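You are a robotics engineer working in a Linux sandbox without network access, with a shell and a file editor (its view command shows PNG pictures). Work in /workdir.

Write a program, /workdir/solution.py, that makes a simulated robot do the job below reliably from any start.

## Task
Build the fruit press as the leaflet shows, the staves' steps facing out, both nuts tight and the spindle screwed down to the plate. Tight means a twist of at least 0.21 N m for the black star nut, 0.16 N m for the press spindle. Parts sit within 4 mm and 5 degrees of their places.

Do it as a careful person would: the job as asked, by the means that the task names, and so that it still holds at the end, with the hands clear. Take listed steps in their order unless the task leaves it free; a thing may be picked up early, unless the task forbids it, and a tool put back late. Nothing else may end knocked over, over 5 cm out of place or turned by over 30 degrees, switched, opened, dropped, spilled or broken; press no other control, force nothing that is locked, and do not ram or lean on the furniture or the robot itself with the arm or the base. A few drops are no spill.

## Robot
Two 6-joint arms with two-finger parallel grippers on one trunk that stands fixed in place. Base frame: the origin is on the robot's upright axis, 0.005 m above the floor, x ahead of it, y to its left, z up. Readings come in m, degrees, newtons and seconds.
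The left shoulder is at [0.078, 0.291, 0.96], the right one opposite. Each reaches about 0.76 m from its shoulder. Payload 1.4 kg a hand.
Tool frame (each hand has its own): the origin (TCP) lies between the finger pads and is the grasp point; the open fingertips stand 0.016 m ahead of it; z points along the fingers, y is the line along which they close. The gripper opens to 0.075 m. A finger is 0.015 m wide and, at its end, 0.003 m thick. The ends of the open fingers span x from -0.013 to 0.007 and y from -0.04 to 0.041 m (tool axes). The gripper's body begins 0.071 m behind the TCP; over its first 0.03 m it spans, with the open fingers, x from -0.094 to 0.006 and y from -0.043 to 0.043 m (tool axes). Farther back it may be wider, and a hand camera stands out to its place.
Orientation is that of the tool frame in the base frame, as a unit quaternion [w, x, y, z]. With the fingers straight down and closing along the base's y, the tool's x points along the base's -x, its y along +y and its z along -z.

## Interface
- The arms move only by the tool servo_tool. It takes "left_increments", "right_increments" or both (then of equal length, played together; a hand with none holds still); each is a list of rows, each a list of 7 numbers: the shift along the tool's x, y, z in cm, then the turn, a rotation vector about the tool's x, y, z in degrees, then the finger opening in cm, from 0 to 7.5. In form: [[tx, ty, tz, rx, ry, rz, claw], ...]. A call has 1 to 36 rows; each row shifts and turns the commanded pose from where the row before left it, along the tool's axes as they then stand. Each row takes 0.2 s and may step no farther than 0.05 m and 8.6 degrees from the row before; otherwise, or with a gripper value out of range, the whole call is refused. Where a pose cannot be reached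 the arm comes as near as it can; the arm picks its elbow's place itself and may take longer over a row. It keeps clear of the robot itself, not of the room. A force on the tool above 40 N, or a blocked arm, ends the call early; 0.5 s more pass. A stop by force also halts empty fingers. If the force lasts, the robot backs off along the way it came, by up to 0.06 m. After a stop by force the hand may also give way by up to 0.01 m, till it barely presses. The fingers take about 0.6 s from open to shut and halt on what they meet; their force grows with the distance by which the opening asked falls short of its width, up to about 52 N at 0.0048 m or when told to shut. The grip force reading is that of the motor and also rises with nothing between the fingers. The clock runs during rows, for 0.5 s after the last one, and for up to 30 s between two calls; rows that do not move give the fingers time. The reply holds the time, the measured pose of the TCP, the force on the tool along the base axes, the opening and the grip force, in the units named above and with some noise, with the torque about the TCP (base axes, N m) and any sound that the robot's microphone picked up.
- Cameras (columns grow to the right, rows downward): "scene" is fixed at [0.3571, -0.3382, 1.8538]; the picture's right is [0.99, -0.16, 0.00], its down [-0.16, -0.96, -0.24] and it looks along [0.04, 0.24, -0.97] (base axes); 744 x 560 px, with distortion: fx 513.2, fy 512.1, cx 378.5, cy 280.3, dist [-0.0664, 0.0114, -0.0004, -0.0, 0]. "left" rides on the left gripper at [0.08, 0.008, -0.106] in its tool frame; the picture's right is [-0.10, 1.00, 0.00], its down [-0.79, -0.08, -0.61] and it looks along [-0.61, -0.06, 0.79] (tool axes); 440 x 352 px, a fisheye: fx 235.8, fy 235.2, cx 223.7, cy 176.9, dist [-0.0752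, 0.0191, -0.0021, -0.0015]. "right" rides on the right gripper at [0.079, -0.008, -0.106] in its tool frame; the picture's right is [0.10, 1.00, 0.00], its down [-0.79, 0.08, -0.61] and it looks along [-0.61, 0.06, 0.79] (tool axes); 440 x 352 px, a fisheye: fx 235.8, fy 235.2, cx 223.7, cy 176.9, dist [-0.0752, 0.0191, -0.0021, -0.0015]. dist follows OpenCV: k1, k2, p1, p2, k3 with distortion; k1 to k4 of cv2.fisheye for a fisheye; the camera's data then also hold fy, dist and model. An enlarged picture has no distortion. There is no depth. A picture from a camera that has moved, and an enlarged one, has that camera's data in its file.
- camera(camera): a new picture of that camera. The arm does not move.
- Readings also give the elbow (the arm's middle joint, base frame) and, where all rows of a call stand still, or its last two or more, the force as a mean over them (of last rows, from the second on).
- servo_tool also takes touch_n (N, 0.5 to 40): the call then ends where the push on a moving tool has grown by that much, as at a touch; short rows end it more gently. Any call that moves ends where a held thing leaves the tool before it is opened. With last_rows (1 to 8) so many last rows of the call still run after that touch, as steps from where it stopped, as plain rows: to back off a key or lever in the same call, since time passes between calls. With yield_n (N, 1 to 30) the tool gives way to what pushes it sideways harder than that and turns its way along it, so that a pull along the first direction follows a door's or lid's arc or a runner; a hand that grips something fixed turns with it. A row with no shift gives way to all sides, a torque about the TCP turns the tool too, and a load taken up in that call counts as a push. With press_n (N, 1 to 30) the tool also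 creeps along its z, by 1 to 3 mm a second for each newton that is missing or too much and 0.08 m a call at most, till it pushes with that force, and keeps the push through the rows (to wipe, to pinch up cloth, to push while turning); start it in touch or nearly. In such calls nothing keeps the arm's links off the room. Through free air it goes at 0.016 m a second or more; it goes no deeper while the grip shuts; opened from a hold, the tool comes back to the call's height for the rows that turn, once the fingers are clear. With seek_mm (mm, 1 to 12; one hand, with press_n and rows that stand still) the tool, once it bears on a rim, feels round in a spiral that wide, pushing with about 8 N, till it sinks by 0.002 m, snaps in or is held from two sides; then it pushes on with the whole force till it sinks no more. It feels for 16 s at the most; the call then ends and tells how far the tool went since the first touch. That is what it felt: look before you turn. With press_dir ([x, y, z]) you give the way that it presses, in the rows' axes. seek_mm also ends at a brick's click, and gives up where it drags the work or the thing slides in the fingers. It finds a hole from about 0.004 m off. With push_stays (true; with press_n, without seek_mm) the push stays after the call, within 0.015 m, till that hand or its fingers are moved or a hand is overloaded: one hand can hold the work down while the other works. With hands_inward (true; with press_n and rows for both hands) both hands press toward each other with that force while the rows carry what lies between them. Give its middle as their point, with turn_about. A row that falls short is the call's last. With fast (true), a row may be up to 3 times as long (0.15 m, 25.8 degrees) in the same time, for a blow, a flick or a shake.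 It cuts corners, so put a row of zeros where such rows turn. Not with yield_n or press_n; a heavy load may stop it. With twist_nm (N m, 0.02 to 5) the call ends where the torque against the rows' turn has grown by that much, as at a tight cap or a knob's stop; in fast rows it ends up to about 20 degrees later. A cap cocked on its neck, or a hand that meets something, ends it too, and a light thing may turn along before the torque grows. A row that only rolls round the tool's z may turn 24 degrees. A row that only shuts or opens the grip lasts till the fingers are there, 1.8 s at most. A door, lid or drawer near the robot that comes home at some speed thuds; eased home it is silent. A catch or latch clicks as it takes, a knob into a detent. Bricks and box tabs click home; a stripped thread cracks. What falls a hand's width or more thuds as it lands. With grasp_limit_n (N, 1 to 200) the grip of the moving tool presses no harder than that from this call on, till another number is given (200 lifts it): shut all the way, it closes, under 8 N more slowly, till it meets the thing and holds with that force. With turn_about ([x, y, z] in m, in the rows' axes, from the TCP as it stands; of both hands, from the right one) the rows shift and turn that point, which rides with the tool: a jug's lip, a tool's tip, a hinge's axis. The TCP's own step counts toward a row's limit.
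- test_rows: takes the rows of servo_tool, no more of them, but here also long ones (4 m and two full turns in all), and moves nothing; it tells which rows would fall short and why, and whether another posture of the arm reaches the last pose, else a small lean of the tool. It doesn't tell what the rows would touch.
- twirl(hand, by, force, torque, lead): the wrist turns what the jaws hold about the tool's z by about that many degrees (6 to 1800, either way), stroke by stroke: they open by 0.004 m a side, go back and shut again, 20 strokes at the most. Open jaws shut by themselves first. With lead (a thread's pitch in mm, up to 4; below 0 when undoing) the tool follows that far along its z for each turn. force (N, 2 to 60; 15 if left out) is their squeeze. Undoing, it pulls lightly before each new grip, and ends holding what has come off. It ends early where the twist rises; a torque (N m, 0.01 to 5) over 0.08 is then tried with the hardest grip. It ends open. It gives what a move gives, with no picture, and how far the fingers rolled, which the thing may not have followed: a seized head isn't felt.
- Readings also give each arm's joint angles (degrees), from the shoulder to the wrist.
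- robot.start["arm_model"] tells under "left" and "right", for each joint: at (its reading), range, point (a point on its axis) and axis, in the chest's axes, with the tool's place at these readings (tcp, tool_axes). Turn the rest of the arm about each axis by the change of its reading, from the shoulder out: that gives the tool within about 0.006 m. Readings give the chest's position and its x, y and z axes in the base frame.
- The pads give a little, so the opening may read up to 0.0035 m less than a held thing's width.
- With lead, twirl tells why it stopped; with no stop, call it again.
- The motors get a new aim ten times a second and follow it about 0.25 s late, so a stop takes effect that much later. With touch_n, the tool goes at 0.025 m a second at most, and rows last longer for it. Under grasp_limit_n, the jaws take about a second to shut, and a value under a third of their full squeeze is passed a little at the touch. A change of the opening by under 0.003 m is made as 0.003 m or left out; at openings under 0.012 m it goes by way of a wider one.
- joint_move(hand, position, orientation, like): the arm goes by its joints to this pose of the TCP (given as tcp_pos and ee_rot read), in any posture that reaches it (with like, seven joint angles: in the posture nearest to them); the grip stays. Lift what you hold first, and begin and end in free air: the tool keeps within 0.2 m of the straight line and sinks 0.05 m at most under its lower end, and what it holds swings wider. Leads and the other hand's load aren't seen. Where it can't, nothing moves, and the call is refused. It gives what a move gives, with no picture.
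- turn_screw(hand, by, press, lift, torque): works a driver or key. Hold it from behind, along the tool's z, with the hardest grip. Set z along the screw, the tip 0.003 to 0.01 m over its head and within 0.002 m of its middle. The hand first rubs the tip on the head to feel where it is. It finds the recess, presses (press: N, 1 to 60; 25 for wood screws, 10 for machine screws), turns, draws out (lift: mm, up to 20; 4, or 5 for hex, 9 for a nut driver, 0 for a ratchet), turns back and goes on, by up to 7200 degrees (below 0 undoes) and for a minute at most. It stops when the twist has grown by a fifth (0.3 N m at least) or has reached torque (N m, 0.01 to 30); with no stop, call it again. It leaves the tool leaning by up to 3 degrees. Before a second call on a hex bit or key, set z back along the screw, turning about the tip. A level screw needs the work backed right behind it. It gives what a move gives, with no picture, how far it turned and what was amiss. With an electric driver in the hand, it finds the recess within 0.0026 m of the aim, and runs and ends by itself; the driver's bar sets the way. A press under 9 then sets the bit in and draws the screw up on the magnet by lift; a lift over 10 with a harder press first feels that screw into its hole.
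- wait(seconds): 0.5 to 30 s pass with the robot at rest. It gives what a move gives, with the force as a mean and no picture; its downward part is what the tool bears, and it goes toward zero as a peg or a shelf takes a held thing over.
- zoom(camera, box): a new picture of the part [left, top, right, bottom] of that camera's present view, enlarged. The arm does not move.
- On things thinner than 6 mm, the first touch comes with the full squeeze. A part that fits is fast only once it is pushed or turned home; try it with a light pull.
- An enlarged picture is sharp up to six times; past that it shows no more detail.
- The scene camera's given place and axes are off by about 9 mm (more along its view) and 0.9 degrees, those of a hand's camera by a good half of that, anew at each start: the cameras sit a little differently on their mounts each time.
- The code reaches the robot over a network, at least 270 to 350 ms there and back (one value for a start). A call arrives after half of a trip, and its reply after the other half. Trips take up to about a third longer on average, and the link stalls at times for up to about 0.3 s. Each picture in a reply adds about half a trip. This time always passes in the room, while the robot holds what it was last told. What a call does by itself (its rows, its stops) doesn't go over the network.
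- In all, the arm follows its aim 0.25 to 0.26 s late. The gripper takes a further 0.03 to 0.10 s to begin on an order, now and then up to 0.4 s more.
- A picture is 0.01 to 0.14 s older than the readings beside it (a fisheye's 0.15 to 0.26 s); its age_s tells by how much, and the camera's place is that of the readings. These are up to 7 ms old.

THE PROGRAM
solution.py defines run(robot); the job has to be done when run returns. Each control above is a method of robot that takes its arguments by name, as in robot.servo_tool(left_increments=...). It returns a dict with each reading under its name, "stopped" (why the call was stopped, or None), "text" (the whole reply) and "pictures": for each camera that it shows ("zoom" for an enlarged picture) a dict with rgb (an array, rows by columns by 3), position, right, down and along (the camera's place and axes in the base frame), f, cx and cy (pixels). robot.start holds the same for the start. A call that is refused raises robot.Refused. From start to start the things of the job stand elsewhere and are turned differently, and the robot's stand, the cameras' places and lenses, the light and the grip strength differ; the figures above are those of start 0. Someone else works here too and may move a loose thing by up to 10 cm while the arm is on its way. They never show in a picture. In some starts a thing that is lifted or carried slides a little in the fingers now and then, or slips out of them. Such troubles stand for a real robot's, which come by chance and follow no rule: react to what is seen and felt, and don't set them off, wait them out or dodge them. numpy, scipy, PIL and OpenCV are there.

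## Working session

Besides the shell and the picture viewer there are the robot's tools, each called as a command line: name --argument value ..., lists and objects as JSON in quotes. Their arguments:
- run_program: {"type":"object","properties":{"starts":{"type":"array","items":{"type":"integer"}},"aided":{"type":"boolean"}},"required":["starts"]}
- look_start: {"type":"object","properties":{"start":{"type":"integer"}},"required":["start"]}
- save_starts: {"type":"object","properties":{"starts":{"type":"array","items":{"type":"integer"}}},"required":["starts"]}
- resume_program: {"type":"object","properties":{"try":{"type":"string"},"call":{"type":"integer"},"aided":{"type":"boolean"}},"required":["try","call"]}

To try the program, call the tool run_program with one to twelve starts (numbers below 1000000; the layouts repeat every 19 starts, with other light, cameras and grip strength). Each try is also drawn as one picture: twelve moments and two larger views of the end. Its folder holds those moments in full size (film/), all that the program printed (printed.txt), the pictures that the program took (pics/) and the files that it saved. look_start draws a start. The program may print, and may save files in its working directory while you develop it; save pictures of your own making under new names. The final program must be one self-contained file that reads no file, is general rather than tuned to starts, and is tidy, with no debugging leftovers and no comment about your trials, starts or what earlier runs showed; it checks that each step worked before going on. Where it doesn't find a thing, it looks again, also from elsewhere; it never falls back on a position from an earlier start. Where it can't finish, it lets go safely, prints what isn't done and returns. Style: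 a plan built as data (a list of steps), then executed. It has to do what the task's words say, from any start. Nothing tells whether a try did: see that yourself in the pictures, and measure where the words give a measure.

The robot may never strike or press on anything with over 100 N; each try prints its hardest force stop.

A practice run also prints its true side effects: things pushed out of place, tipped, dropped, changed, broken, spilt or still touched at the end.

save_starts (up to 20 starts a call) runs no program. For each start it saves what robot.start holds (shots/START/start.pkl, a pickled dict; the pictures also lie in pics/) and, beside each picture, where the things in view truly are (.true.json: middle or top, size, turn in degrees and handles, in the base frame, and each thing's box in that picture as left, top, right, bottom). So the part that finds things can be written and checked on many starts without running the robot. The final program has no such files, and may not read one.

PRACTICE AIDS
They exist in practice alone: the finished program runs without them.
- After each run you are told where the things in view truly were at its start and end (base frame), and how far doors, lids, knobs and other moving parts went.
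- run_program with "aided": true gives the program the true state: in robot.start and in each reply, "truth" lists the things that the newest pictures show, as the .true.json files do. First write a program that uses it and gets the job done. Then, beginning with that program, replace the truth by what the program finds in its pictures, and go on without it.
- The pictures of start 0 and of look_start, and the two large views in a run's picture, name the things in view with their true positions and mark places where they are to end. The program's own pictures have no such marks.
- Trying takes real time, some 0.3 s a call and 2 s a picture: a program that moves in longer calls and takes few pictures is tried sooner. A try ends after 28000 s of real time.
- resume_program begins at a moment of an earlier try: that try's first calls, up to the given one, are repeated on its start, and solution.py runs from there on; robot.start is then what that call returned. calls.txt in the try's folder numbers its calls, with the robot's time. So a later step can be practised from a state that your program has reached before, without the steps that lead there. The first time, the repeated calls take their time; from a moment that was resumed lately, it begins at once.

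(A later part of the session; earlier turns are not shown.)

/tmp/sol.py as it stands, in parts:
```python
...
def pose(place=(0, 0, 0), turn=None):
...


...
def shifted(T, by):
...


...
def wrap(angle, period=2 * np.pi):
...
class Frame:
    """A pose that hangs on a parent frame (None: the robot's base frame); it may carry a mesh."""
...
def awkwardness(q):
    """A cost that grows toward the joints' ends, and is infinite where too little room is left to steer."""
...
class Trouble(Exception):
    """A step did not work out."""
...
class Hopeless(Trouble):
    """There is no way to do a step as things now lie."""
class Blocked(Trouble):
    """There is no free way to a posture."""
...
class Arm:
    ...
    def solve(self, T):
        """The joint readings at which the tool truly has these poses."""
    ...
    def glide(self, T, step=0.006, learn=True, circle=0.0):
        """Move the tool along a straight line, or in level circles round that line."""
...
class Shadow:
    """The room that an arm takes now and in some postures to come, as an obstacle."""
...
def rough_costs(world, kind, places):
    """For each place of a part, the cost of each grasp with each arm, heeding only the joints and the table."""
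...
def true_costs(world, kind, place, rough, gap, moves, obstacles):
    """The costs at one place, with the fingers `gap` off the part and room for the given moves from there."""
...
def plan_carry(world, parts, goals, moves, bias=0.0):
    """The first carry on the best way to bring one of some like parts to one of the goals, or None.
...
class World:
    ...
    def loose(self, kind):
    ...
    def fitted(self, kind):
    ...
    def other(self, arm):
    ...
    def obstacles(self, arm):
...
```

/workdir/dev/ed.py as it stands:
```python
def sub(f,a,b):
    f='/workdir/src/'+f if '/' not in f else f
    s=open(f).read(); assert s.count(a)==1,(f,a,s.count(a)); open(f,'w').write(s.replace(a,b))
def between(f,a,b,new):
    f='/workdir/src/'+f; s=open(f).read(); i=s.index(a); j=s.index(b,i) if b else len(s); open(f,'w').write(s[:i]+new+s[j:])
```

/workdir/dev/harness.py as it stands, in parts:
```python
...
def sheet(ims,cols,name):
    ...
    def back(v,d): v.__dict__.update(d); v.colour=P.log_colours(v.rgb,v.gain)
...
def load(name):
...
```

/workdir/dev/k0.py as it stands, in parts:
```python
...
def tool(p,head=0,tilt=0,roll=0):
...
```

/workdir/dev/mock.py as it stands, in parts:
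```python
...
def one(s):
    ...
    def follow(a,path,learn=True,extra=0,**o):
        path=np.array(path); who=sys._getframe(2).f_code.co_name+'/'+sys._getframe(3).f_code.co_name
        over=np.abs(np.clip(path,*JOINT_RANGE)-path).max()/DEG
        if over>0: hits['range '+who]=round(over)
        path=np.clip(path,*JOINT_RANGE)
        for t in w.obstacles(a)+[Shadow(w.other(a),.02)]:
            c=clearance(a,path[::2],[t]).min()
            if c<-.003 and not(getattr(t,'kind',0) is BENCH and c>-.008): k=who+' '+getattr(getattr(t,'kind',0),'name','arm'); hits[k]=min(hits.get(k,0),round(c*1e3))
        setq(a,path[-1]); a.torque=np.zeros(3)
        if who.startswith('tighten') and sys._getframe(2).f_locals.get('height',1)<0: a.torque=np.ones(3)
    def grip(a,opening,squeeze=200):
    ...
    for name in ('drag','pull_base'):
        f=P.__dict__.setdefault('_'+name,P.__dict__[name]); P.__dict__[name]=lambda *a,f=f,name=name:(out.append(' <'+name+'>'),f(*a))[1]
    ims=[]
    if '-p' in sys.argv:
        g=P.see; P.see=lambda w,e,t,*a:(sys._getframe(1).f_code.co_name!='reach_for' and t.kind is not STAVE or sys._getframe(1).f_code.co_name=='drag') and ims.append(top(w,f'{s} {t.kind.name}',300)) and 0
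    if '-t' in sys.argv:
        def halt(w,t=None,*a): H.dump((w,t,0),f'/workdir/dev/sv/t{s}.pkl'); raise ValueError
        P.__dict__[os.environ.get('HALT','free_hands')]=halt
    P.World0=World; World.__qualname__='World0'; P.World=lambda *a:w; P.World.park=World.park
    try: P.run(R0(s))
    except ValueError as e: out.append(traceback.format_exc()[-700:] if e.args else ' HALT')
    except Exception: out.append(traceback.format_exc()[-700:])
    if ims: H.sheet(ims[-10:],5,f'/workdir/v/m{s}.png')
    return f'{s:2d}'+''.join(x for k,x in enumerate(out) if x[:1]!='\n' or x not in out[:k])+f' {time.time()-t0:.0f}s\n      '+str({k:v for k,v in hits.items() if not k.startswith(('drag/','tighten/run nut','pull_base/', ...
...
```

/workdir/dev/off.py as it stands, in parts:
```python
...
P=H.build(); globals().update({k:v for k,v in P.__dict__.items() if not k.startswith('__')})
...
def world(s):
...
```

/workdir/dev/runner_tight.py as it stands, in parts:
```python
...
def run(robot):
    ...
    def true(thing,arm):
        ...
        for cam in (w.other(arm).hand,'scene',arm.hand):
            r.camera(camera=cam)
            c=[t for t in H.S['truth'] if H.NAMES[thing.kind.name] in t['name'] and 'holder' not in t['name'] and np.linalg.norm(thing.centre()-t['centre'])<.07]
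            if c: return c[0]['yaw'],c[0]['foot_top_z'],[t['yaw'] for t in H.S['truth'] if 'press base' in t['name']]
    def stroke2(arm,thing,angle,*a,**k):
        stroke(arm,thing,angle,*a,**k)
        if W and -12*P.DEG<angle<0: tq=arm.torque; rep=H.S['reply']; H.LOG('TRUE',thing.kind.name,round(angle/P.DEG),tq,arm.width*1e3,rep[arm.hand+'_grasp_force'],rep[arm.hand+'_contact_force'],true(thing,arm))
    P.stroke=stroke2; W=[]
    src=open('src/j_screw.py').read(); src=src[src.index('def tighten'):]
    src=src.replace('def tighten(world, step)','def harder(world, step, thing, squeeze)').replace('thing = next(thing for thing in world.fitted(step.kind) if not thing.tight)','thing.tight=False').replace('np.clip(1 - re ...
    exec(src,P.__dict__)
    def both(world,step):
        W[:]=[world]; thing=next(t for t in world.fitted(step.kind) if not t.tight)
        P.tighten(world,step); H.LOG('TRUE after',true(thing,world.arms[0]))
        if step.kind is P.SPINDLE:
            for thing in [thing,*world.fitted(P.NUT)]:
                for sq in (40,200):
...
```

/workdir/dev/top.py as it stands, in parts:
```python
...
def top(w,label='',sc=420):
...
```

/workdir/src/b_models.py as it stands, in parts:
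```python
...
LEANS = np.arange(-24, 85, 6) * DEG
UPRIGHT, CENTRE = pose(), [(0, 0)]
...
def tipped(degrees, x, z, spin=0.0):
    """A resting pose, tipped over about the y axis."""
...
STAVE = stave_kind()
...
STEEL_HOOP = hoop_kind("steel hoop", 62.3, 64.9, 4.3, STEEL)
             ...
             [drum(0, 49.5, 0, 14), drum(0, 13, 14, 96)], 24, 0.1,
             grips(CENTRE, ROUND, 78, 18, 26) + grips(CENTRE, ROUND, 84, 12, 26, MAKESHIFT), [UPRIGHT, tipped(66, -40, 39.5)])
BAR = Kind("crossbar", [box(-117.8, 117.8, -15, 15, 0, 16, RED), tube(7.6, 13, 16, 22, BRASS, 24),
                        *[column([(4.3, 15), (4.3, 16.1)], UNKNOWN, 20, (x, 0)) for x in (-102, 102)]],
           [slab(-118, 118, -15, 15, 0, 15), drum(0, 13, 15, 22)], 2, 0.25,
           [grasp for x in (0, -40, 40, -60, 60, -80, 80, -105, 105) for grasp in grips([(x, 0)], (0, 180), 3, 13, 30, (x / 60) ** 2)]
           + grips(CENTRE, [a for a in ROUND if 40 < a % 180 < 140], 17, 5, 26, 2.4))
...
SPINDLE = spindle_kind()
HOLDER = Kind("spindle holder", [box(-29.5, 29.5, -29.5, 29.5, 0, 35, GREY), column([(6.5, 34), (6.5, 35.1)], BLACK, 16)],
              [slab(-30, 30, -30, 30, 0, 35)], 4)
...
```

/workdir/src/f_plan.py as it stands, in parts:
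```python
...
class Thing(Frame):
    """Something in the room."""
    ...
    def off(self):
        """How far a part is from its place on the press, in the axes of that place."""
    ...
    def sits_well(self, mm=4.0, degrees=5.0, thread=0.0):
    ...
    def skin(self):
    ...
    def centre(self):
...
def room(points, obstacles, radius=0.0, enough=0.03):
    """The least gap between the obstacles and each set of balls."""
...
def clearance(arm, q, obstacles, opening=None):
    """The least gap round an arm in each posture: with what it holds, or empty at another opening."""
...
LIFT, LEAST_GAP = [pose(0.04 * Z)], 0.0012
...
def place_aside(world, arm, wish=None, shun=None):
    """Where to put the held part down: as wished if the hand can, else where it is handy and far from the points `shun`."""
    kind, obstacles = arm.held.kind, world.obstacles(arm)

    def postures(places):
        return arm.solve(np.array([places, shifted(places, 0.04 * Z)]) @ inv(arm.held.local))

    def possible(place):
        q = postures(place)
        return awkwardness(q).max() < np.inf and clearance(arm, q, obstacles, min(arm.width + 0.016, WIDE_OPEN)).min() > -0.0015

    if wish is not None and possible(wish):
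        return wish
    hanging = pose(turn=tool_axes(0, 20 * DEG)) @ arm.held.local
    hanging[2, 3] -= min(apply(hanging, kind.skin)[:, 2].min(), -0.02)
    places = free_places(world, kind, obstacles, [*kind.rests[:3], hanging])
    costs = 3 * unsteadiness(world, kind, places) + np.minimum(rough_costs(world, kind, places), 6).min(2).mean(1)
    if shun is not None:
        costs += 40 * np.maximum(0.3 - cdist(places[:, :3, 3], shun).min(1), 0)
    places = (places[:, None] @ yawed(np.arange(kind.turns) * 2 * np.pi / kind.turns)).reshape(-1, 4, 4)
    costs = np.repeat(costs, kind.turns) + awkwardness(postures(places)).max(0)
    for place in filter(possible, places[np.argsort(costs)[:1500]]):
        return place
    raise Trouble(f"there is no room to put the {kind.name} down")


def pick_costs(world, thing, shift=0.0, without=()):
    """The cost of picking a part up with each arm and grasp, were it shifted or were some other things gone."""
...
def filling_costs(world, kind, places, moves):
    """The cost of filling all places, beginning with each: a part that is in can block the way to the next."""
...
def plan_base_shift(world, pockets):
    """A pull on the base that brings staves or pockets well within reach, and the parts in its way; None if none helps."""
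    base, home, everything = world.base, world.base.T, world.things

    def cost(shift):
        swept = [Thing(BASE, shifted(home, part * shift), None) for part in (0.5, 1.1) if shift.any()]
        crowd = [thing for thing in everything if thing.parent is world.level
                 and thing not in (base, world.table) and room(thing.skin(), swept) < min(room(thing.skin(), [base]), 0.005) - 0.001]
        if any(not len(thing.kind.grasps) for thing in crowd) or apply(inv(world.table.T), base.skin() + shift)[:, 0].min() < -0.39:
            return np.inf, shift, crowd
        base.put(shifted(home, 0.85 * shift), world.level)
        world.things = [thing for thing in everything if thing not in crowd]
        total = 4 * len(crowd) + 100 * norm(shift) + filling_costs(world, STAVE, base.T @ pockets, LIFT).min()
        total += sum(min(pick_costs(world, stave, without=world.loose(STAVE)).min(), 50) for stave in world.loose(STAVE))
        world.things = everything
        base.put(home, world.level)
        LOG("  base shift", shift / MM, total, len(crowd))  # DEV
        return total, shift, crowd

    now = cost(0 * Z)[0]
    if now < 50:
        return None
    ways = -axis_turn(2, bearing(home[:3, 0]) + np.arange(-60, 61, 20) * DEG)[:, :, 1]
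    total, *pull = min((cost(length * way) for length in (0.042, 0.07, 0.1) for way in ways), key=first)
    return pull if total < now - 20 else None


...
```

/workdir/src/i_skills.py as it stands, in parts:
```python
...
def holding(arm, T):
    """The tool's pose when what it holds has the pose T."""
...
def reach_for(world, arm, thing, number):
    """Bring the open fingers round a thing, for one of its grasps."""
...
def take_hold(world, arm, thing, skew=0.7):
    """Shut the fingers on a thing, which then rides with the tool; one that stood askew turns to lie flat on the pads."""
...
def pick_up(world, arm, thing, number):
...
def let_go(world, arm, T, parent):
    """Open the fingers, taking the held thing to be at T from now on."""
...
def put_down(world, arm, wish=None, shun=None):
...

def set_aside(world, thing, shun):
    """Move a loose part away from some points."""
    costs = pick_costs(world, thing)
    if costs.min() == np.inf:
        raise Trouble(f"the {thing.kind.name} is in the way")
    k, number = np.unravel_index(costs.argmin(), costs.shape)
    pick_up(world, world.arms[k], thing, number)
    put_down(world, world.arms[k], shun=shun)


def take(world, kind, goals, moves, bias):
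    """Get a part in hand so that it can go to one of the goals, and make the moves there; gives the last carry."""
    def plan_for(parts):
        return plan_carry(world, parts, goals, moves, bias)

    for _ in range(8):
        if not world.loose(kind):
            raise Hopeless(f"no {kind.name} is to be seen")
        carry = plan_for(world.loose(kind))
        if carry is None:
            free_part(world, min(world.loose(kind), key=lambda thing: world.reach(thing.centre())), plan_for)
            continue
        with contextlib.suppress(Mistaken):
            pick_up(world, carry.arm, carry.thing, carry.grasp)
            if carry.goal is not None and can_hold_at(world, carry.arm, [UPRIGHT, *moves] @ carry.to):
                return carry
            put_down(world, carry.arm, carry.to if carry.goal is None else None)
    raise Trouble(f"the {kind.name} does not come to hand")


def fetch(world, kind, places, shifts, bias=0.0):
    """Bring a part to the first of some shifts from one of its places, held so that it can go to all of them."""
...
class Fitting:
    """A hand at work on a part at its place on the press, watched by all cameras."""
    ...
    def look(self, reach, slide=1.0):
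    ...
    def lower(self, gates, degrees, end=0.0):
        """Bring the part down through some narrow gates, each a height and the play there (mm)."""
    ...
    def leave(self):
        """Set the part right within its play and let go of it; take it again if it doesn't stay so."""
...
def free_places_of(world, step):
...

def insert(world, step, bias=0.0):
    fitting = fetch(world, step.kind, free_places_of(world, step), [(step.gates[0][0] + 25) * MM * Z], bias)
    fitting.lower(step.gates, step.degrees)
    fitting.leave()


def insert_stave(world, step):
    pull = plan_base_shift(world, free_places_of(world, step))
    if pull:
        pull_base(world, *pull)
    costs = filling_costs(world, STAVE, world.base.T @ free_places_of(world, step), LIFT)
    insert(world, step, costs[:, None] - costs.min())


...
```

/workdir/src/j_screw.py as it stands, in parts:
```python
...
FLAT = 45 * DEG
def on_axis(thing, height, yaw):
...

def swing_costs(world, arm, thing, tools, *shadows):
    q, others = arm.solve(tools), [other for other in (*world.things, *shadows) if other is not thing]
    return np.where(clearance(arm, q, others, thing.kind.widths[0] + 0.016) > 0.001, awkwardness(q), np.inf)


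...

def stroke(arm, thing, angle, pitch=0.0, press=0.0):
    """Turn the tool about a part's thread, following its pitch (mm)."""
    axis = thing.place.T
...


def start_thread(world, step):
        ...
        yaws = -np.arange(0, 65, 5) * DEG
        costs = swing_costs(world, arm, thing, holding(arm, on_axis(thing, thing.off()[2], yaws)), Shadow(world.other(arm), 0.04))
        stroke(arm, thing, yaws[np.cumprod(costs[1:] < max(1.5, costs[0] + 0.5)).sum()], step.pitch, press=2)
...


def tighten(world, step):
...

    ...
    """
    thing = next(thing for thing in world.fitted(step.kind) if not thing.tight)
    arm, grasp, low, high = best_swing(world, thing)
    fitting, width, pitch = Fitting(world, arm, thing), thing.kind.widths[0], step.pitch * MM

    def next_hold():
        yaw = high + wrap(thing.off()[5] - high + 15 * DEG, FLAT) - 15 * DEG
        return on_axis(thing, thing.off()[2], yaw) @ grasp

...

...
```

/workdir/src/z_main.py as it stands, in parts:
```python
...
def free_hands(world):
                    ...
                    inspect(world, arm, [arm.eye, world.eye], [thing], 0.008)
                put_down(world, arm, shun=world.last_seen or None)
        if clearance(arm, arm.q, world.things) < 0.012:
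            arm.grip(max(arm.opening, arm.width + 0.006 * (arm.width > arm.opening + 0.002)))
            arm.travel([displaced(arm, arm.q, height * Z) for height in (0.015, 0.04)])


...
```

View /workdir/v/a.png

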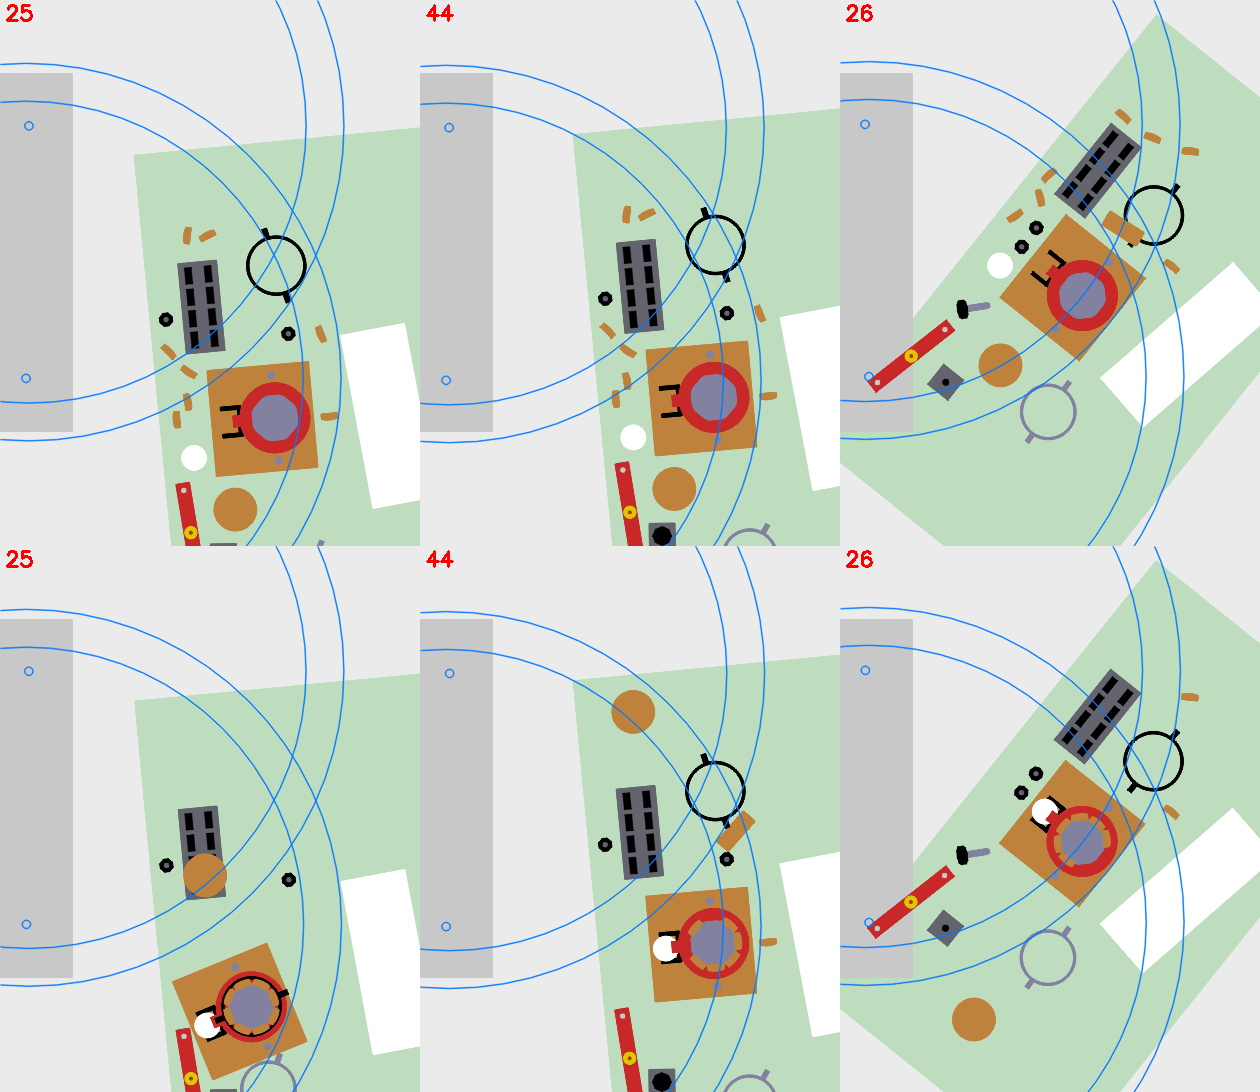

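save_starts --starts '[82,101,120,139,158,177,196,215,234,253,83,102,121,140,159,178,197,216,235,254]'

```text
shots/82: start.pkl, pics/000_scene.true.json, pics/000_right.true.json, pics/000_left.true.json
shots/101: start.pkl, pics/000_scene.true.json, pics/000_right.true.json, pics/000_left.true.json
shots/120: start.pkl, pics/000_scene.true.json, pics/000_right.true.json, pics/000_left.true.json
shots/139: start.pkl, pics/000_scene.true.json, pics/000_right.true.json, pics/000_left.true.json
shots/158: start.pkl, pics/000_scene.true.json, pics/000_right.true.json, pics/000_left.true.json
shots/177: start.pkl, pics/000_scene.true.json, pics/000_right.true.json, pics/000_left.true.json
shots/196: start.pkl, pics/000_scene.true.json, pics/000_right.true.json, pics/000_left.true.json
shots/215: start.pkl, pics/000_scene.true.json, pics/000_right.true.json, pics/000_left.true.json
shots/234: start.pkl, pics/000_scene.true.json, pics/000_right.true.json, pics/000_left.true.json
shots/253: start.pkl, pics/000_scene.true.json, pics/000_right.true.json, pics/000_left.true.json
shots/83: start.pkl, pics/000_scene.true.json, pics/000_right.true.json, pics/000_left.true.json
shots/102: start.pkl, pics/000_scene.true.json, pics/000_right.true.json, pics/000_left.true.json
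shots/121: start.pkl, pics/000_scene.true.json, pics/000_right.true.json, pics/000_left.true.json
shots/140: start.pkl, pics/000_scene.true.json, pics/000_right.true.json, pics/000_left.true.json
shots/159: start.pkl, pics/000_scene.true.json, pics/000_right.true.json, pics/000_left.true.json
shots/178: start.pkl, pics/000_scene.true.json, pics/000_right.true.json, pics/000_left.true.json
shots/197: start.pkl, pics/000_scene.true.json, pics/000_right.true.json, pics/000_left.true.json
shots/216: start.pkl, pics/000_scene.true.json, pics/000_right.true.json, pics/000_left.true.json
shots/235: start.pkl, pics/000_scene.true.json, pics/000_right.true.json, pics/000_left.true.json
shots/254: start.pkl, pics/000_scene.true.json, pics/000_right.true.json, pics/000_left.true.json
```

```bash
cd /workdir && cat > dev/stands.py <<'EOF'
import json,sys,os,numpy as np
for l in map(int,sys.argv[1:]):
    for n in range(l,2000,19):
        if not os.path.exists(f'/workdir/shots/{n}'): continue
        T={}
        for c in ('scene','left','right'):
            for t in json.load(open(f'/workdir/shots/{n}/pics/000_{c}.true.json'))['things']: T[(t['name'],tuple(t['centre']))]=t
        b=[t for t in T.values() if 'press base' in t['name']][0]
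        far=sorted([(round(float(min(np.hypot(t['centre'][0]-.06,t['centre'][1]-y) for y in (-.3,.3))),2),t['name'].split()[1][:5]) for t in T.values() if any(k in t['name'] for k in ('oak','hoop','nut','cross','juice','press spindle'))])[::-1][:4]
        print(l,n,b['centre'][:2],b['yaw'],*[f'{k}{d}' for d,k in far])
EOF
python dev/stands.py 6 7
```

```text
6 6 [0.477, -0.34] -130.0 black0.73 stave0.68 stave0.66 stave0.64
6 25 [0.623, -0.401] -85.0 steel0.83 stave0.73 stave0.71 black0.65
6 44 [0.668, -0.347] -85.0 steel0.84 stave0.77 stave0.76 black0.7
6 63 [0.483, -0.41] -130.0 black0.72 stave0.7 stave0.67 stave0.67
6 82 [0.577, 0.097] -85.0 stave0.7 stave0.66 steel0.63 star0.58
6 101 [0.483, -0.41] -130.0 black0.72 stave0.7 stave0.67 stave0.67
6 120 [0.477, -0.34] -130.0 black0.73 stave0.68 stave0.66 stave0.64
6 139 [0.483, -0.41] -130.0 black0.72 stave0.7 stave0.67 stave0.67
6 158 [0.483, -0.41] -130.0 black0.72 stave0.7 stave0.67 stave0.67
6 177 [0.483, -0.41] -130.0 black0.72 stave0.7 stave0.67 stave0.67
6 196 [0.483, -0.41] -130.0 black0.72 stave0.7 stave0.67 stave0.67
6 215 [0.483, -0.41] -130.0 black0.72 stave0.7 stave0.67 stave0.67
6 234 [0.483, -0.41] -130.0 black0.72 stave0.7 stave0.67 stave0.67
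6 253 [0.669, -0.347] -85.0 steel0.84 stave0.77 stave0.76 black0.7
7 7 [0.565, -0.151] -128.0 stave0.79 stave0.77 black0.75 stave0.7
7 26 [0.557, -0.081] -128.0 stave0.78 stave0.77 black0.72 stave0.68
7 45 [0.565, -0.151] -128.0 stave0.79 stave0.77 black0.75 stave0.7
7 64 [0.586, 0.051] -83.0 steel0.7 stave0.66 press0.55 black0.54
7 83 [0.565, -0.151] -128.0 stave0.79 stave0.77 black0.75 stave0.7
7 102 [0.586, 0.051] -83.0 steel0.7 stave0.66 press0.55 black0.54
7 121 [0.565, -0.151] -128.0 stave0.79 stave0.77 black0.75 stave0.7
7 140 [0.635, -0.143] -128.0 stave0.86 stave0.84 black0.81 stave0.77
7 159 [0.565, -0.151] -128.0 stave0.79 stave0.77 black0.75 stave0.7
7 178 [0.586, 0.051] -83.0 steel0.7 stave0.66 press0.55 black0.54
7 197 [0.586, 0.051] -83.0 steel0.7 stave0.66 press0.55 black0.54
7 216 [0.586, 0.051] -83.0 steel0.7 stave0.66 press0.55 black0.54
7 235 [0.635, -0.143] -128.0 stave0.86 stave0.84 black0.81 stave0.77
7 254 [0.586, 0.051] -83.0 steel0.7 stave0.66 press0.55 black0.54
```

```bash
cd /workdir && python - <<'EOF'
import sys; sys.path.append('dev')
from ed import *
sub('b_models.py',', [UPRIGHT, tipped(66, -40, 39.5)])',')')
between('j_screw.py','def swing_costs','def stroke','''def swing_costs(arm, thing, tools, obstacles):
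    q, others = arm.solve(tools), [other for other in obstacles if other is not thing]
    return np.where(clearance(arm, q, others, thing.kind.widths[0] + 0.016) > 0.001, awkwardness(q), np.inf)


def best_swing(world, thing, obstacles):
    """The easiest long strokes on a part: their cost, the arm, the grasp and the range of yaws."""
    yaws, options = np.arange(0, 360, 5) * DEG, []
    for arm, grasp in itertools.product(world.arms, thing.kind.grasps[4:len(LEANS)]):
        cost = np.max([swing_costs(arm, thing, on_axis(thing, z, yaws) @ grasp, obstacles) for z in (0, thing.off()[2] + 0.02)], 0)
        for count in (10, 19, 28):
            worst = ndimage.maximum_filter1d(cost, count, mode="wrap", origin=-(count // 2))
            low = yaws[worst.argmin()]
            options.append((worst.min() + 25 / count, arm, grasp, low, low + yaws[count - 1]))
    return min(options, key=first)


def screwing_cost(world):
    """A cost that is high where a nut or the spindle will be hard to turn, with the base where it stands."""
    built, total = [thing for thing in world.things if thing.kind not in world.steps], 0
    for kind, step in world.steps.items():
        for place in {tuple(T[:3, 3]): T for T in step.places}.values():
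            built.append(Thing(kind, world.base.T @ shifted(place, step.thread * MM * Z), None))
            built[-1].place = Frame(place, world.base)
            if step.thread:
                total += np.interp(best_swing(world, built[-1], built)[0], (1.3, 1.55, 1.8, 3), (0, 5, 40, 50))
    return total


''')
sub('j_screw.py','swing_costs(world, arm, thing, holding(arm, on_axis(thing, thing.off()[2], yaws)), Shadow(world.other(arm), 0.04))','swing_costs(arm, thing, holding(arm, on_axis(thing, thing.off()[2], yaws)), [*world.things, Shadow(world.other(arm), 0.04)])')
sub('j_screw.py','''    arm, grasp, low, high = best_swing(world, thing)
''','''    cost, arm, grasp, low, high = best_swing(world, thing, world.things)
    if cost == np.inf:
        raise Hopeless(f"no hand has room to turn the {thing.kind.name}")
''')
sub('j_screw.py','yaw = high + wrap(thing.off()[5] - high + 15 * DEG, FLAT) - 15 * DEG','yaw = high + min(wrap(thing.off()[5] - high + 15 * DEG, FLAT) - 15 * DEG, 2 * DEG)')
sub('f_plan.py','total = 4 * len(crowd) + 100 * norm(shift) + filling_costs(world, STAVE, base.T @ pockets, LIFT).min()','total = 4 * len(crowd) + 100 * norm(shift) + screwing_cost(world) + filling_costs(world, STAVE, base.T @ pockets, LIFT).min()')
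sub('f_plan.py','brings staves or pockets well within reach','brings staves, pockets or nuts well within reach')
sub('f_plan.py','raise Trouble(f"there is no room','raise Blocked(f"there is no room')
between('i_skills.py','def set_aside','def take(','''def set_down_here(world, arm):
    """Lower the held part onto whatever lies beneath it, and let go."""
    thing, drops = arm.held, np.arange(0, 0.3, 0.002)
    gaps = room(thing.skin() - drops[:, None, None] * Z, world.obstacles(arm))
    arm.glide(shifted(arm.tool.T, -drops[np.argmax(gaps < min(gaps[0], 0) - 0.002)] * Z), 0.004, learn=False)
    let_go(world, arm, thing.T, world.level)


def easiest_grasp(world, thing):
    """The arm and the number of the grasp."""
    costs = pick_costs(world, thing)
    if costs.min() == np.inf:
        raise Trouble(f"no hand can get at the {thing.kind.name}")
    k, number = np.unravel_index(costs.argmin(), costs.shape)
    return world.arms[k], number


def set_aside(world, thing, shun):
    """Move a loose part away from some points."""
    arm, number = easiest_grasp(world, thing)
    pick_up(world, arm, thing, number)
    put_down(world, arm, shun=shun)


''')
between('i_skills.py','def insert(world','def insert_stave','''def push_back(world, thing):
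    """Set a part right without lifting it."""
    arm, number = easiest_grasp(world, thing)
    reach_for(world, arm, thing, number)
    take_hold(world, arm, thing)
    fitting = Fitting(world, arm, thing)
    fitting.look(0.005)
    fitting.leave()


def insert(world, step, bias=0.0):
    """Lower a part into its place; one that has shifted under later parts is only pushed back."""
    shifted_ones = [thing for thing in world.loose(step.kind) if thing.place and thing.sits_well(15, 20)]
    if shifted_ones and any(world.fitted(later) for later in list(world.steps)[list(world.steps).index(step.kind) + 1:]):
        return push_back(world, shifted_ones[0])
    fitting = fetch(world, step.kind, free_places_of(world, step), [(step.gates[0][0] + 25) * MM * Z], bias)
    fitting.lower(step.gates, step.degrees)
    return fitting.leave()


''')
sub('z_main.py','''                put_down(world, arm, shun=world.last_seen or None)
''','''                try:
                    put_down(world, arm, shun=world.last_seen or None)
                except Blocked:
                    set_down_here(world, arm)
''')
EOF
cat > dev/t.py <<'EOF'
from off import *
import glob
P.LOG=print
c=np.random.rand(72); print(np.allclose(ndimage.maximum_filter1d(c,10,mode='wrap',origin=-5)[70],np.r_[c,c][70:80].max()),all(np.allclose(ndimage.maximum_filter1d(c,n,mode='wrap',origin=-(n//2)),[np.r_[c,c][k:k+n].max() for k in range(72)]) for n in (10,19,28)))
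for s in [*range(19),57,21,25,44,63,26,64,31,50,53,54]:
    w,_,_=H.load(f'sv/w{s}.pkl'); t=time.time(); print(s,round(screwing_cost(w)),end=' | ')
print(time.time()-t)
w,_,_=H.load(sorted(glob.glob(f'/workdir/runs/034_start25/ck/*'))[-1])
h=w.loose(STEEL_HOOP)[0]
for t in w.things:
    if t.parent is w.level: print(t.kind.name,t.centre(),pick_costs(w,h,without=[t]).min(),pick_costs(w,t).min() if len(t.kind.grasps) else '')
print(pick_costs(w,h,without=[t for t in w.things if t.kind in (BAR,SPINDLE)]).min(),pick_costs(w,h,without=[t for t in w.things if t.kind in (BAR,SPINDLE,HOLDER)]).min())
EOF
cd dev; python t.py
```

```text
True True
0 2 | 1 87 | 2 2 | 3 2 | 4 2 | 5 96 | 6 0 | 7 46 | 8 4 | 9 4 | 10 5 | 11 48 | 12 46 | 13 99 | 14 7 | 15 46 | 16 48 | 17 3 | 18 6 | 57 146 | 21 54 | 25 48 | 44 91 | 63 0 | 26 46 | 64 2 | 31 1 | 50 1 | 53 137 | 54 53 | 1.5680463314056396
base [ 0.57 -0.51  0.85] inf 6.162975822039155e-31
leaflet [ 0.93 -0.39  0.87] inf 
table [ 0.74 -0.38  0.73] inf 
rack [ 0.48 -0.13  0.76] inf 
crossbar [ 0.45 -0.67  0.75] inf 6.162975822039155e-31
plate [ 0.49 -0.18  0.82] inf 6.162975822039155e-31
spindle holder [ 0.53 -0.72  0.76] inf 
spindle [ 0.53 -0.72  0.79] inf 6.162975822039155e-31
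nut [ 0.69 -0.19  0.75] inf 0.12184824637629686
nut [ 0.4  -0.16  0.75] inf 6.162975822039155e-31
steel hoop [ 0.64 -0.69  0.75] inf inf
inf inf
```

```bash
cd /workdir/dev && cat > t.py <<'EOF'
from off import *
f=P.best_swing
def g(w,t,o):
    r=f(w,t,o); c,arm,grasp,lo,hi=r; q=arm.solve(on_axis(t,0,np.linspace(lo,hi,9))@grasp)/DEG
    print(f"{c:.2f} {arm.hand[0]} lean {np.degrees(np.arccos(-grasp[2,2])):.0f} sw {(hi-lo)/DEG:.0f} elb {q[:,2].min():.0f}",end=' | '); return r
P.best_swing=g
for s in [*range(19),57,21,25,44,26,53,54]:
    w,_,_=H.load(f'sv/w{s}.pkl'); print(s,end=': '); print(round(screwing_cost(w)))
EOF
python t.py
```

```text
0: 1.32 l lean 54 sw 90 elb 56 | 1.32 r lean 54 sw 90 elb 60 | 1.38 r lean 66 sw 90 elb 62 | 2
1: 1.97 l lean 84 sw 90 elb 46 | 1.98 r lean 78 sw 90 elb 54 | 1.51 r lean 78 sw 90 elb 55 | 87
2: 1.32 l lean 54 sw 90 elb 63 | 1.32 r lean 48 sw 90 elb 60 | 1.37 r lean 66 sw 90 elb 67 | 2
3: 1.39 r lean 60 sw 90 elb 55 | 1.32 r lean 42 sw 90 elb 63 | 1.32 r lean 54 sw 90 elb 64 | 2
4: 1.36 l lean 66 sw 90 elb 60 | 1.32 r lean 42 sw 90 elb 59 | 1.32 r lean 60 sw 90 elb 64 | 2
5: 1.53 l lean 78 sw 90 elb 51 | 2.50 r lean 72 sw 45 elb 56 | 2.50 l lean 78 sw 45 elb 58 | 96
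6: 1.32 r lean 36 sw 90 elb 59 | 0.89 r lean 42 sw 135 elb 89 | 1.22 r lean 54 sw 135 elb 71 | 0
7: 2.50 l lean 78 sw 45 elb 54 | 0.91 r lean 42 sw 135 elb 68 | 1.32 r lean 54 sw 90 elb 66 | 46
8: 1.14 r lean 54 sw 135 elb 54 | 1.49 r lean 60 sw 90 elb 53 | 1.32 r lean 48 sw 90 elb 64 | 4
9: 1.38 l lean 60 sw 90 elb 53 | 1.32 r lean 48 sw 90 elb 60 | 1.40 r lean 66 sw 90 elb 66 | 4
10: 1.47 l lean 72 sw 90 elb 58 | 1.32 r lean 54 sw 90 elb 61 | 1.38 r lean 66 sw 90 elb 63 | 5
11: 2.50 l lean 72 sw 45 elb 56 | 1.32 r lean 54 sw 90 elb 59 | 1.39 r lean 66 sw 90 elb 58 | 48
12: 2.50 l lean 78 sw 45 elb 54 | 0.93 r lean 42 sw 135 elb 76 | 1.32 r lean 42 sw 90 elb 64 | 46
13: 1.44 l lean 72 sw 90 elb 61 | 4.25 r lean 84 sw 45 elb 36 | 2.50 l lean 78 sw 45 elb 60 | 99
14: 1.44 l lean 72 sw 90 elb 55 | 1.32 r lean 60 sw 90 elb 58 | 1.47 r lean 72 sw 90 elb 57 | 7
15: 2.50 l lean 60 sw 45 elb 56 | 0.91 r lean 42 sw 135 elb 74 | 1.32 r lean 48 sw 90 elb 62 | 46
16: 2.50 l lean 72 sw 45 elb 56 | 1.32 r lean 54 sw 90 elb 60 | 1.40 r lean 66 sw 90 elb 59 | 48
17: 1.42 l lean 72 sw 90 elb 57 | 1.32 r lean 42 sw 90 elb 61 | 1.32 r lean 60 sw 90 elb 69 | 3
18: 1.51 l lean 78 sw 90 elb 59 | 1.32 r lean 54 sw 90 elb 66 | 1.36 r lean 66 sw 90 elb 65 | 6
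57: 3.19 l lean 84 sw 45 elb 42 | 2.50 r lean 84 sw 45 elb 55 | 3.43 r lean 84 sw 45 elb 43 | 146
21: 1.51 l lean 78 sw 90 elb 55 | 1.48 r lean 78 sw 90 elb 58 | 2.50 l lean 84 sw 45 elb 56 | 54
25: 1.32 r lean 60 sw 90 elb 63 | 2.50 r lean 60 sw 45 elb 60 | 1.36 r lean 66 sw 90 elb 59 | 48
44: 1.97 r lean 66 sw 90 elb 47 | 2.50 r lean 66 sw 45 elb 59 | 1.50 r lean 78 sw 90 elb 61 | 91
26: 2.50 l lean 66 sw 45 elb 58 | 0.90 r lean 42 sw 135 elb 68 | 1.32 r lean 54 sw 90 elb 67 | 46
53: 2.50 l lean 78 sw 45 elb 57 | 2.50 r lean 72 sw 45 elb 59 | 2.39 r lean 84 sw 90 elb 44 | 137
54: 2.55 r lean 84 sw 45 elb 59 | 1.38 r lean 66 sw 90 elb 57 | 1.54 r lean 78 sw 90 elb 60 | 53
```

```bash
cd /workdir && python - <<'EOF'
import sys; sys.path.append('dev')
from ed import *
sub('j_screw.py','''                total += np.interp(best_swing(world, built[-1], built)[0], (1.3, 1.55, 1.8, 3), (0, 5, 40, 50))
''','''                cost, _, grasp, *_ = best_swing(world, built[-1], built)
                total += np.interp(cost, (1.3, 2.6, 4), (0, 8, 50)) + np.interp(np.arccos(-grasp[2, 2]) / DEG, (66, 78, 84), (0, 6, 45))
''')
sub('/workdir/dev/mock.py',"a.torque=np.ones(3)","a.torque=np.ones(3)+0")
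EOF
cd dev; timeout 570 python mock.py 1 5 13 53 54 57 21 11 12 16 2>&1 | cut -c1-330
```

```text
 1 cupR <pull_base> nutL nutL basR staL staR staR staL staL staR staL(0.9) staL staR blaL blaL steR steR plaR croL(2.4) nutR nutL nutL nutR spiR(3.5) spiR The press is built. 128s
      {'<lambda>/insert_stave base': -4, 'work_down/start_thread crossbar': -3, 'start_thread/run crossbar': -5}
 5 cupR <pull_base> staL nutL basL staL staL staL staL staL staL staL staR <drag> blaL blaL steR steR plaL croL(2.4) nutL nutR spiR The press is built. 116s
      {'<lambda>/insert_stave stave': -10, 'work_down/start_thread crossbar': -3, 'start_thread/run crossbar': -6}
13 cupL <pull_base> staL plaR basL staL <pull_base> nutL nutL basR staL staL staL staL staL staL staL blaL <drag> steR steR plaR croL(2.4) nutL nutL nutL spiR(3.5) spiR The press is built. 159s
      {'<lambda>/insert_stave base': -5, 'work_down/start_thread crossbar': -3, 'start_thread/run crossbar': -6}
53 cupR <pull_base> staR nutR basR staR staR staR staL staR staL staL staR staL staR <drag> blaL blaR steR plaR croR(2.4) nutL nutR spiR(2.5) spiR The press is built. 102s
      {'put_down/take rack': -5, 'work_down/start_thread crossbar': -3, 'start_thread/run crossbar': -6}
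54 cupR <pull_base> basR staR staR staR staR staL staL staR staL staR(0.9) staL staR <drag> blaL blaR steR steR plaR croR(2.4) nutR nutR spiR The press is built. 99s
      {'<lambda>/insert_stave base': -6, 'put_down/take rack': -5, 'work_down/start_thread crossbar': -3, 'start_thread/run crossbar': -6}
57 cupR <pull_base> nutL nutL staR staL basR staR staR staL staL staR staL staR(0.9) staL staL staL staR staR <drag> blaL blaL plaR <drag> steR steR plaR croR(1.0) croR(2.4) croR(2.4) croR(2.4) croR(2.4) croR(2.4) croR(2.4) croR(2.4)
    !the crossbar does not come to hand['run:86', 'insert:311', 'fetch:177', 'take:171'] croR(2.4) croR(2.4) croR(2.4) croR(2.4) croR(2.4) croR(2.4) croR(2.4) croR(2.4) croR(2.4) croR(2.4) croR(2.4) croR(2.4) croR(2.4) croR(2.4) croR(2.4) croR(2.4) croR(2.4) croR(2.4) croR(2.4) croR(2.4) croR(2.4) croR(2.4) croR(2.4) croR(2.4) c
      {'put_down/take rack': -5}
21 cupR <pull_base> basR staL staL staR staR staL staR staL staR staL(0.9) staL blaL blaL plaR <drag> steR steR plaL croR(2.4) nutR nutL spiR(2.5) spiR The press is built. 133s
      {'put_down/rake_near rack': -5, 'work_down/start_thread crossbar': -3, 'start_thread/run crossbar': -6}
11 cupR staR staR staR staL staR staL staL staR(0.9) staL(0.9) staR blaL blaL steR steR plaR croR(2.4) nutL nutR spiR(2.5) spiR The press is built. 51s
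      {'work_down/start_thread crossbar': -3, 'start_thread/run crossbar': -6}
```

```bash
cd /workdir/dev; timeout 570 python mock.py -v -t 57 2>&1 | grep "crossbar\|pull " | cut -c1-200 | head -20; cat > t.py <<'EOF'
from off import *
from top import top
w,_,_=H.load('sv/t57.pkl'); H.sheet([top(w)],1,'/workdir/v/a.png'); print(w.base.T[:3,3])
P.LOG=print
k=BAR; goals=w.base.T@w.steps[BAR].places; r=rough_costs(w,k,goals)
o=[t for t in w.things if t.kind is not BAR]
for g,rr in zip(goals,r):
    c=true_costs(w,k,g,rr,LEAST_GAP,[pose(.052*Z)],o); print([(i,round(c[i],2)) for i in zip(*np.nonzero(np.isfinite(c)))][:12])
EOF
python t.py | sed 's/np.int64//g; s/np.float64//g'
```

```text
  pull 2 99.99999999900004 23.6 [-99.41 -10.83   0.     0.     0.     0.  ]
  pull 5 1.3464349508817404 23.6 [-1.32 -0.32 -0.98 -0.06  0.1  -0.01]
  plan crossbar 12.48 [np.int64(0), np.int64(27), np.int64(102)] right 183 lean 48 4
  gripped crossbar 183 30.0 30.0 0.00015739017984492631
  plan crossbar 7.16 [np.int64(0), np.int64(2)] right 526 lean 54 2
  plan crossbar 7.16 [np.int64(0), np.int64(102)] right 526 lean 54 2
  gripped crossbar 526 26.0 26.0 0.000964900881057406
  plan crossbar 7.17 [np.int64(0), np.int64(2)] right 526 lean 54 2
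  plan crossbar 7.17 [np.int64(0), np.int64(102)] right 526 lean 54 2
  gripped crossbar 526 26.0 26.0 0.000964780369497974
  plan crossbar 7.17 [np.int64(0), np.int64(2)] right 526 lean 54 2
  plan crossbar 7.17 [np.int64(0), np.int64(102)] right 526 lean 54 2
  gripped crossbar 526 26.0 26.0 0.0009647803700953361
  plan crossbar 7.17 [np.int64(0), np.int64(2)] right 526 lean 54 2
  plan crossbar 7.17 [np.int64(0), np.int64(102)] right 526 lean 54 2
  gripped crossbar 526 26.0 26.0 0.0009647803700953254
  plan crossbar 7.17 [np.int64(0), np.int64(2)] right 526 lean 54 2
  plan crossbar 7.17 [np.int64(0), np.int64(102)] right 526 lean 54 2
  gripped crossbar 526 26.0 26.0 0.000964780370095331
  plan crossbar 7.17 [np.int64(0), np.int64(2)] right 526 lean 54 2Traceback (most recent call last):
  File "/workdir/dev/t.py", line 3, in <module>
    w,_,_=H.load('sv/t57.pkl'); H.sheet([top(w)],1,'/workdir/v/a.png'); print(w.base.T[:3,3])
          ~~~~~~^^^^^^^^^^^^^^
  File "/workdir/dev/harness.py", line 56, in load
    out=R(open(name,'rb')).load(); w=out[0]
AttributeError: Can't get attribute 'World0' on <module 'press'>
```

```bash
cd /workdir/dev; sed -i "s/World.__qualname__='World0'; //; s/P.World0=World; //" mock.py; sed -i "s/def halt(w,t=None,\*a): H.dump/def halt(w,t=None,*a): P.World=World; H.dump/" mock.py; cat > t.py <<'EOF'
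from off import *
from top import top
P.World0=World
w,_,_=H.load('sv/t57.pkl'); H.sheet([top(w)],1,'/workdir/v/a.png'); print(w.base.T[:3,3])
P.LOG=print
k=BAR; goals=w.base.T@w.steps[BAR].places; moves=[pose(.052*Z)]
c=plan_carry(w,w.loose(BAR),goals,moves); print(c.goal)
q=c.arm.solve([UPRIGHT,*moves]@c.to@k.grasps[c.grasp]); print(q/DEG,awkwardness(q))
for t in w.things: print(t.kind.name,(clearance(c.arm,q,[t],.026)/MM).round(1),end=' ')
print(c.arm.solve(c.thing.T@k.grasps[c.grasp])/DEG)
EOF
python t.py | sed 's/np.int64//g; s/np.float64//g'
```

```text
[ 0.65 -0.08  0.74]
  plan crossbar 7.17 [(0), (2)] right 526 lean 54 2
  plan crossbar 7.17 [(0), (102)] right 526 lean 54 2
1
[[26.93 52.09 48.71 31.93 28.48 20.76]
 [26.9  57.28 26.92 48.52 28.46 20.74]] [0.01 2.37]
trunk [30. 30.] base [30. 30.] leaflet [30. 30.] table [30. 30.] rack [30. 30.] crossbar [30. 30.] plate [22.6 30. ] spindle holder [30. 30.] black hoop [30. 30.] stave [30. 30.] stave [30. 30.] stave [30. 30.] stave [30. 30.] stave [30. 30.] stave [30. 30.] stave [30. 30.] stave [30. 30.] cup [30. 30.] steel hoop [30. 30.] spindle [30. 30.] nut [30. 30.] nut [30. 30.] [ -9.27  63.56  66.07  18.39 -44.84 -50.14]
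```

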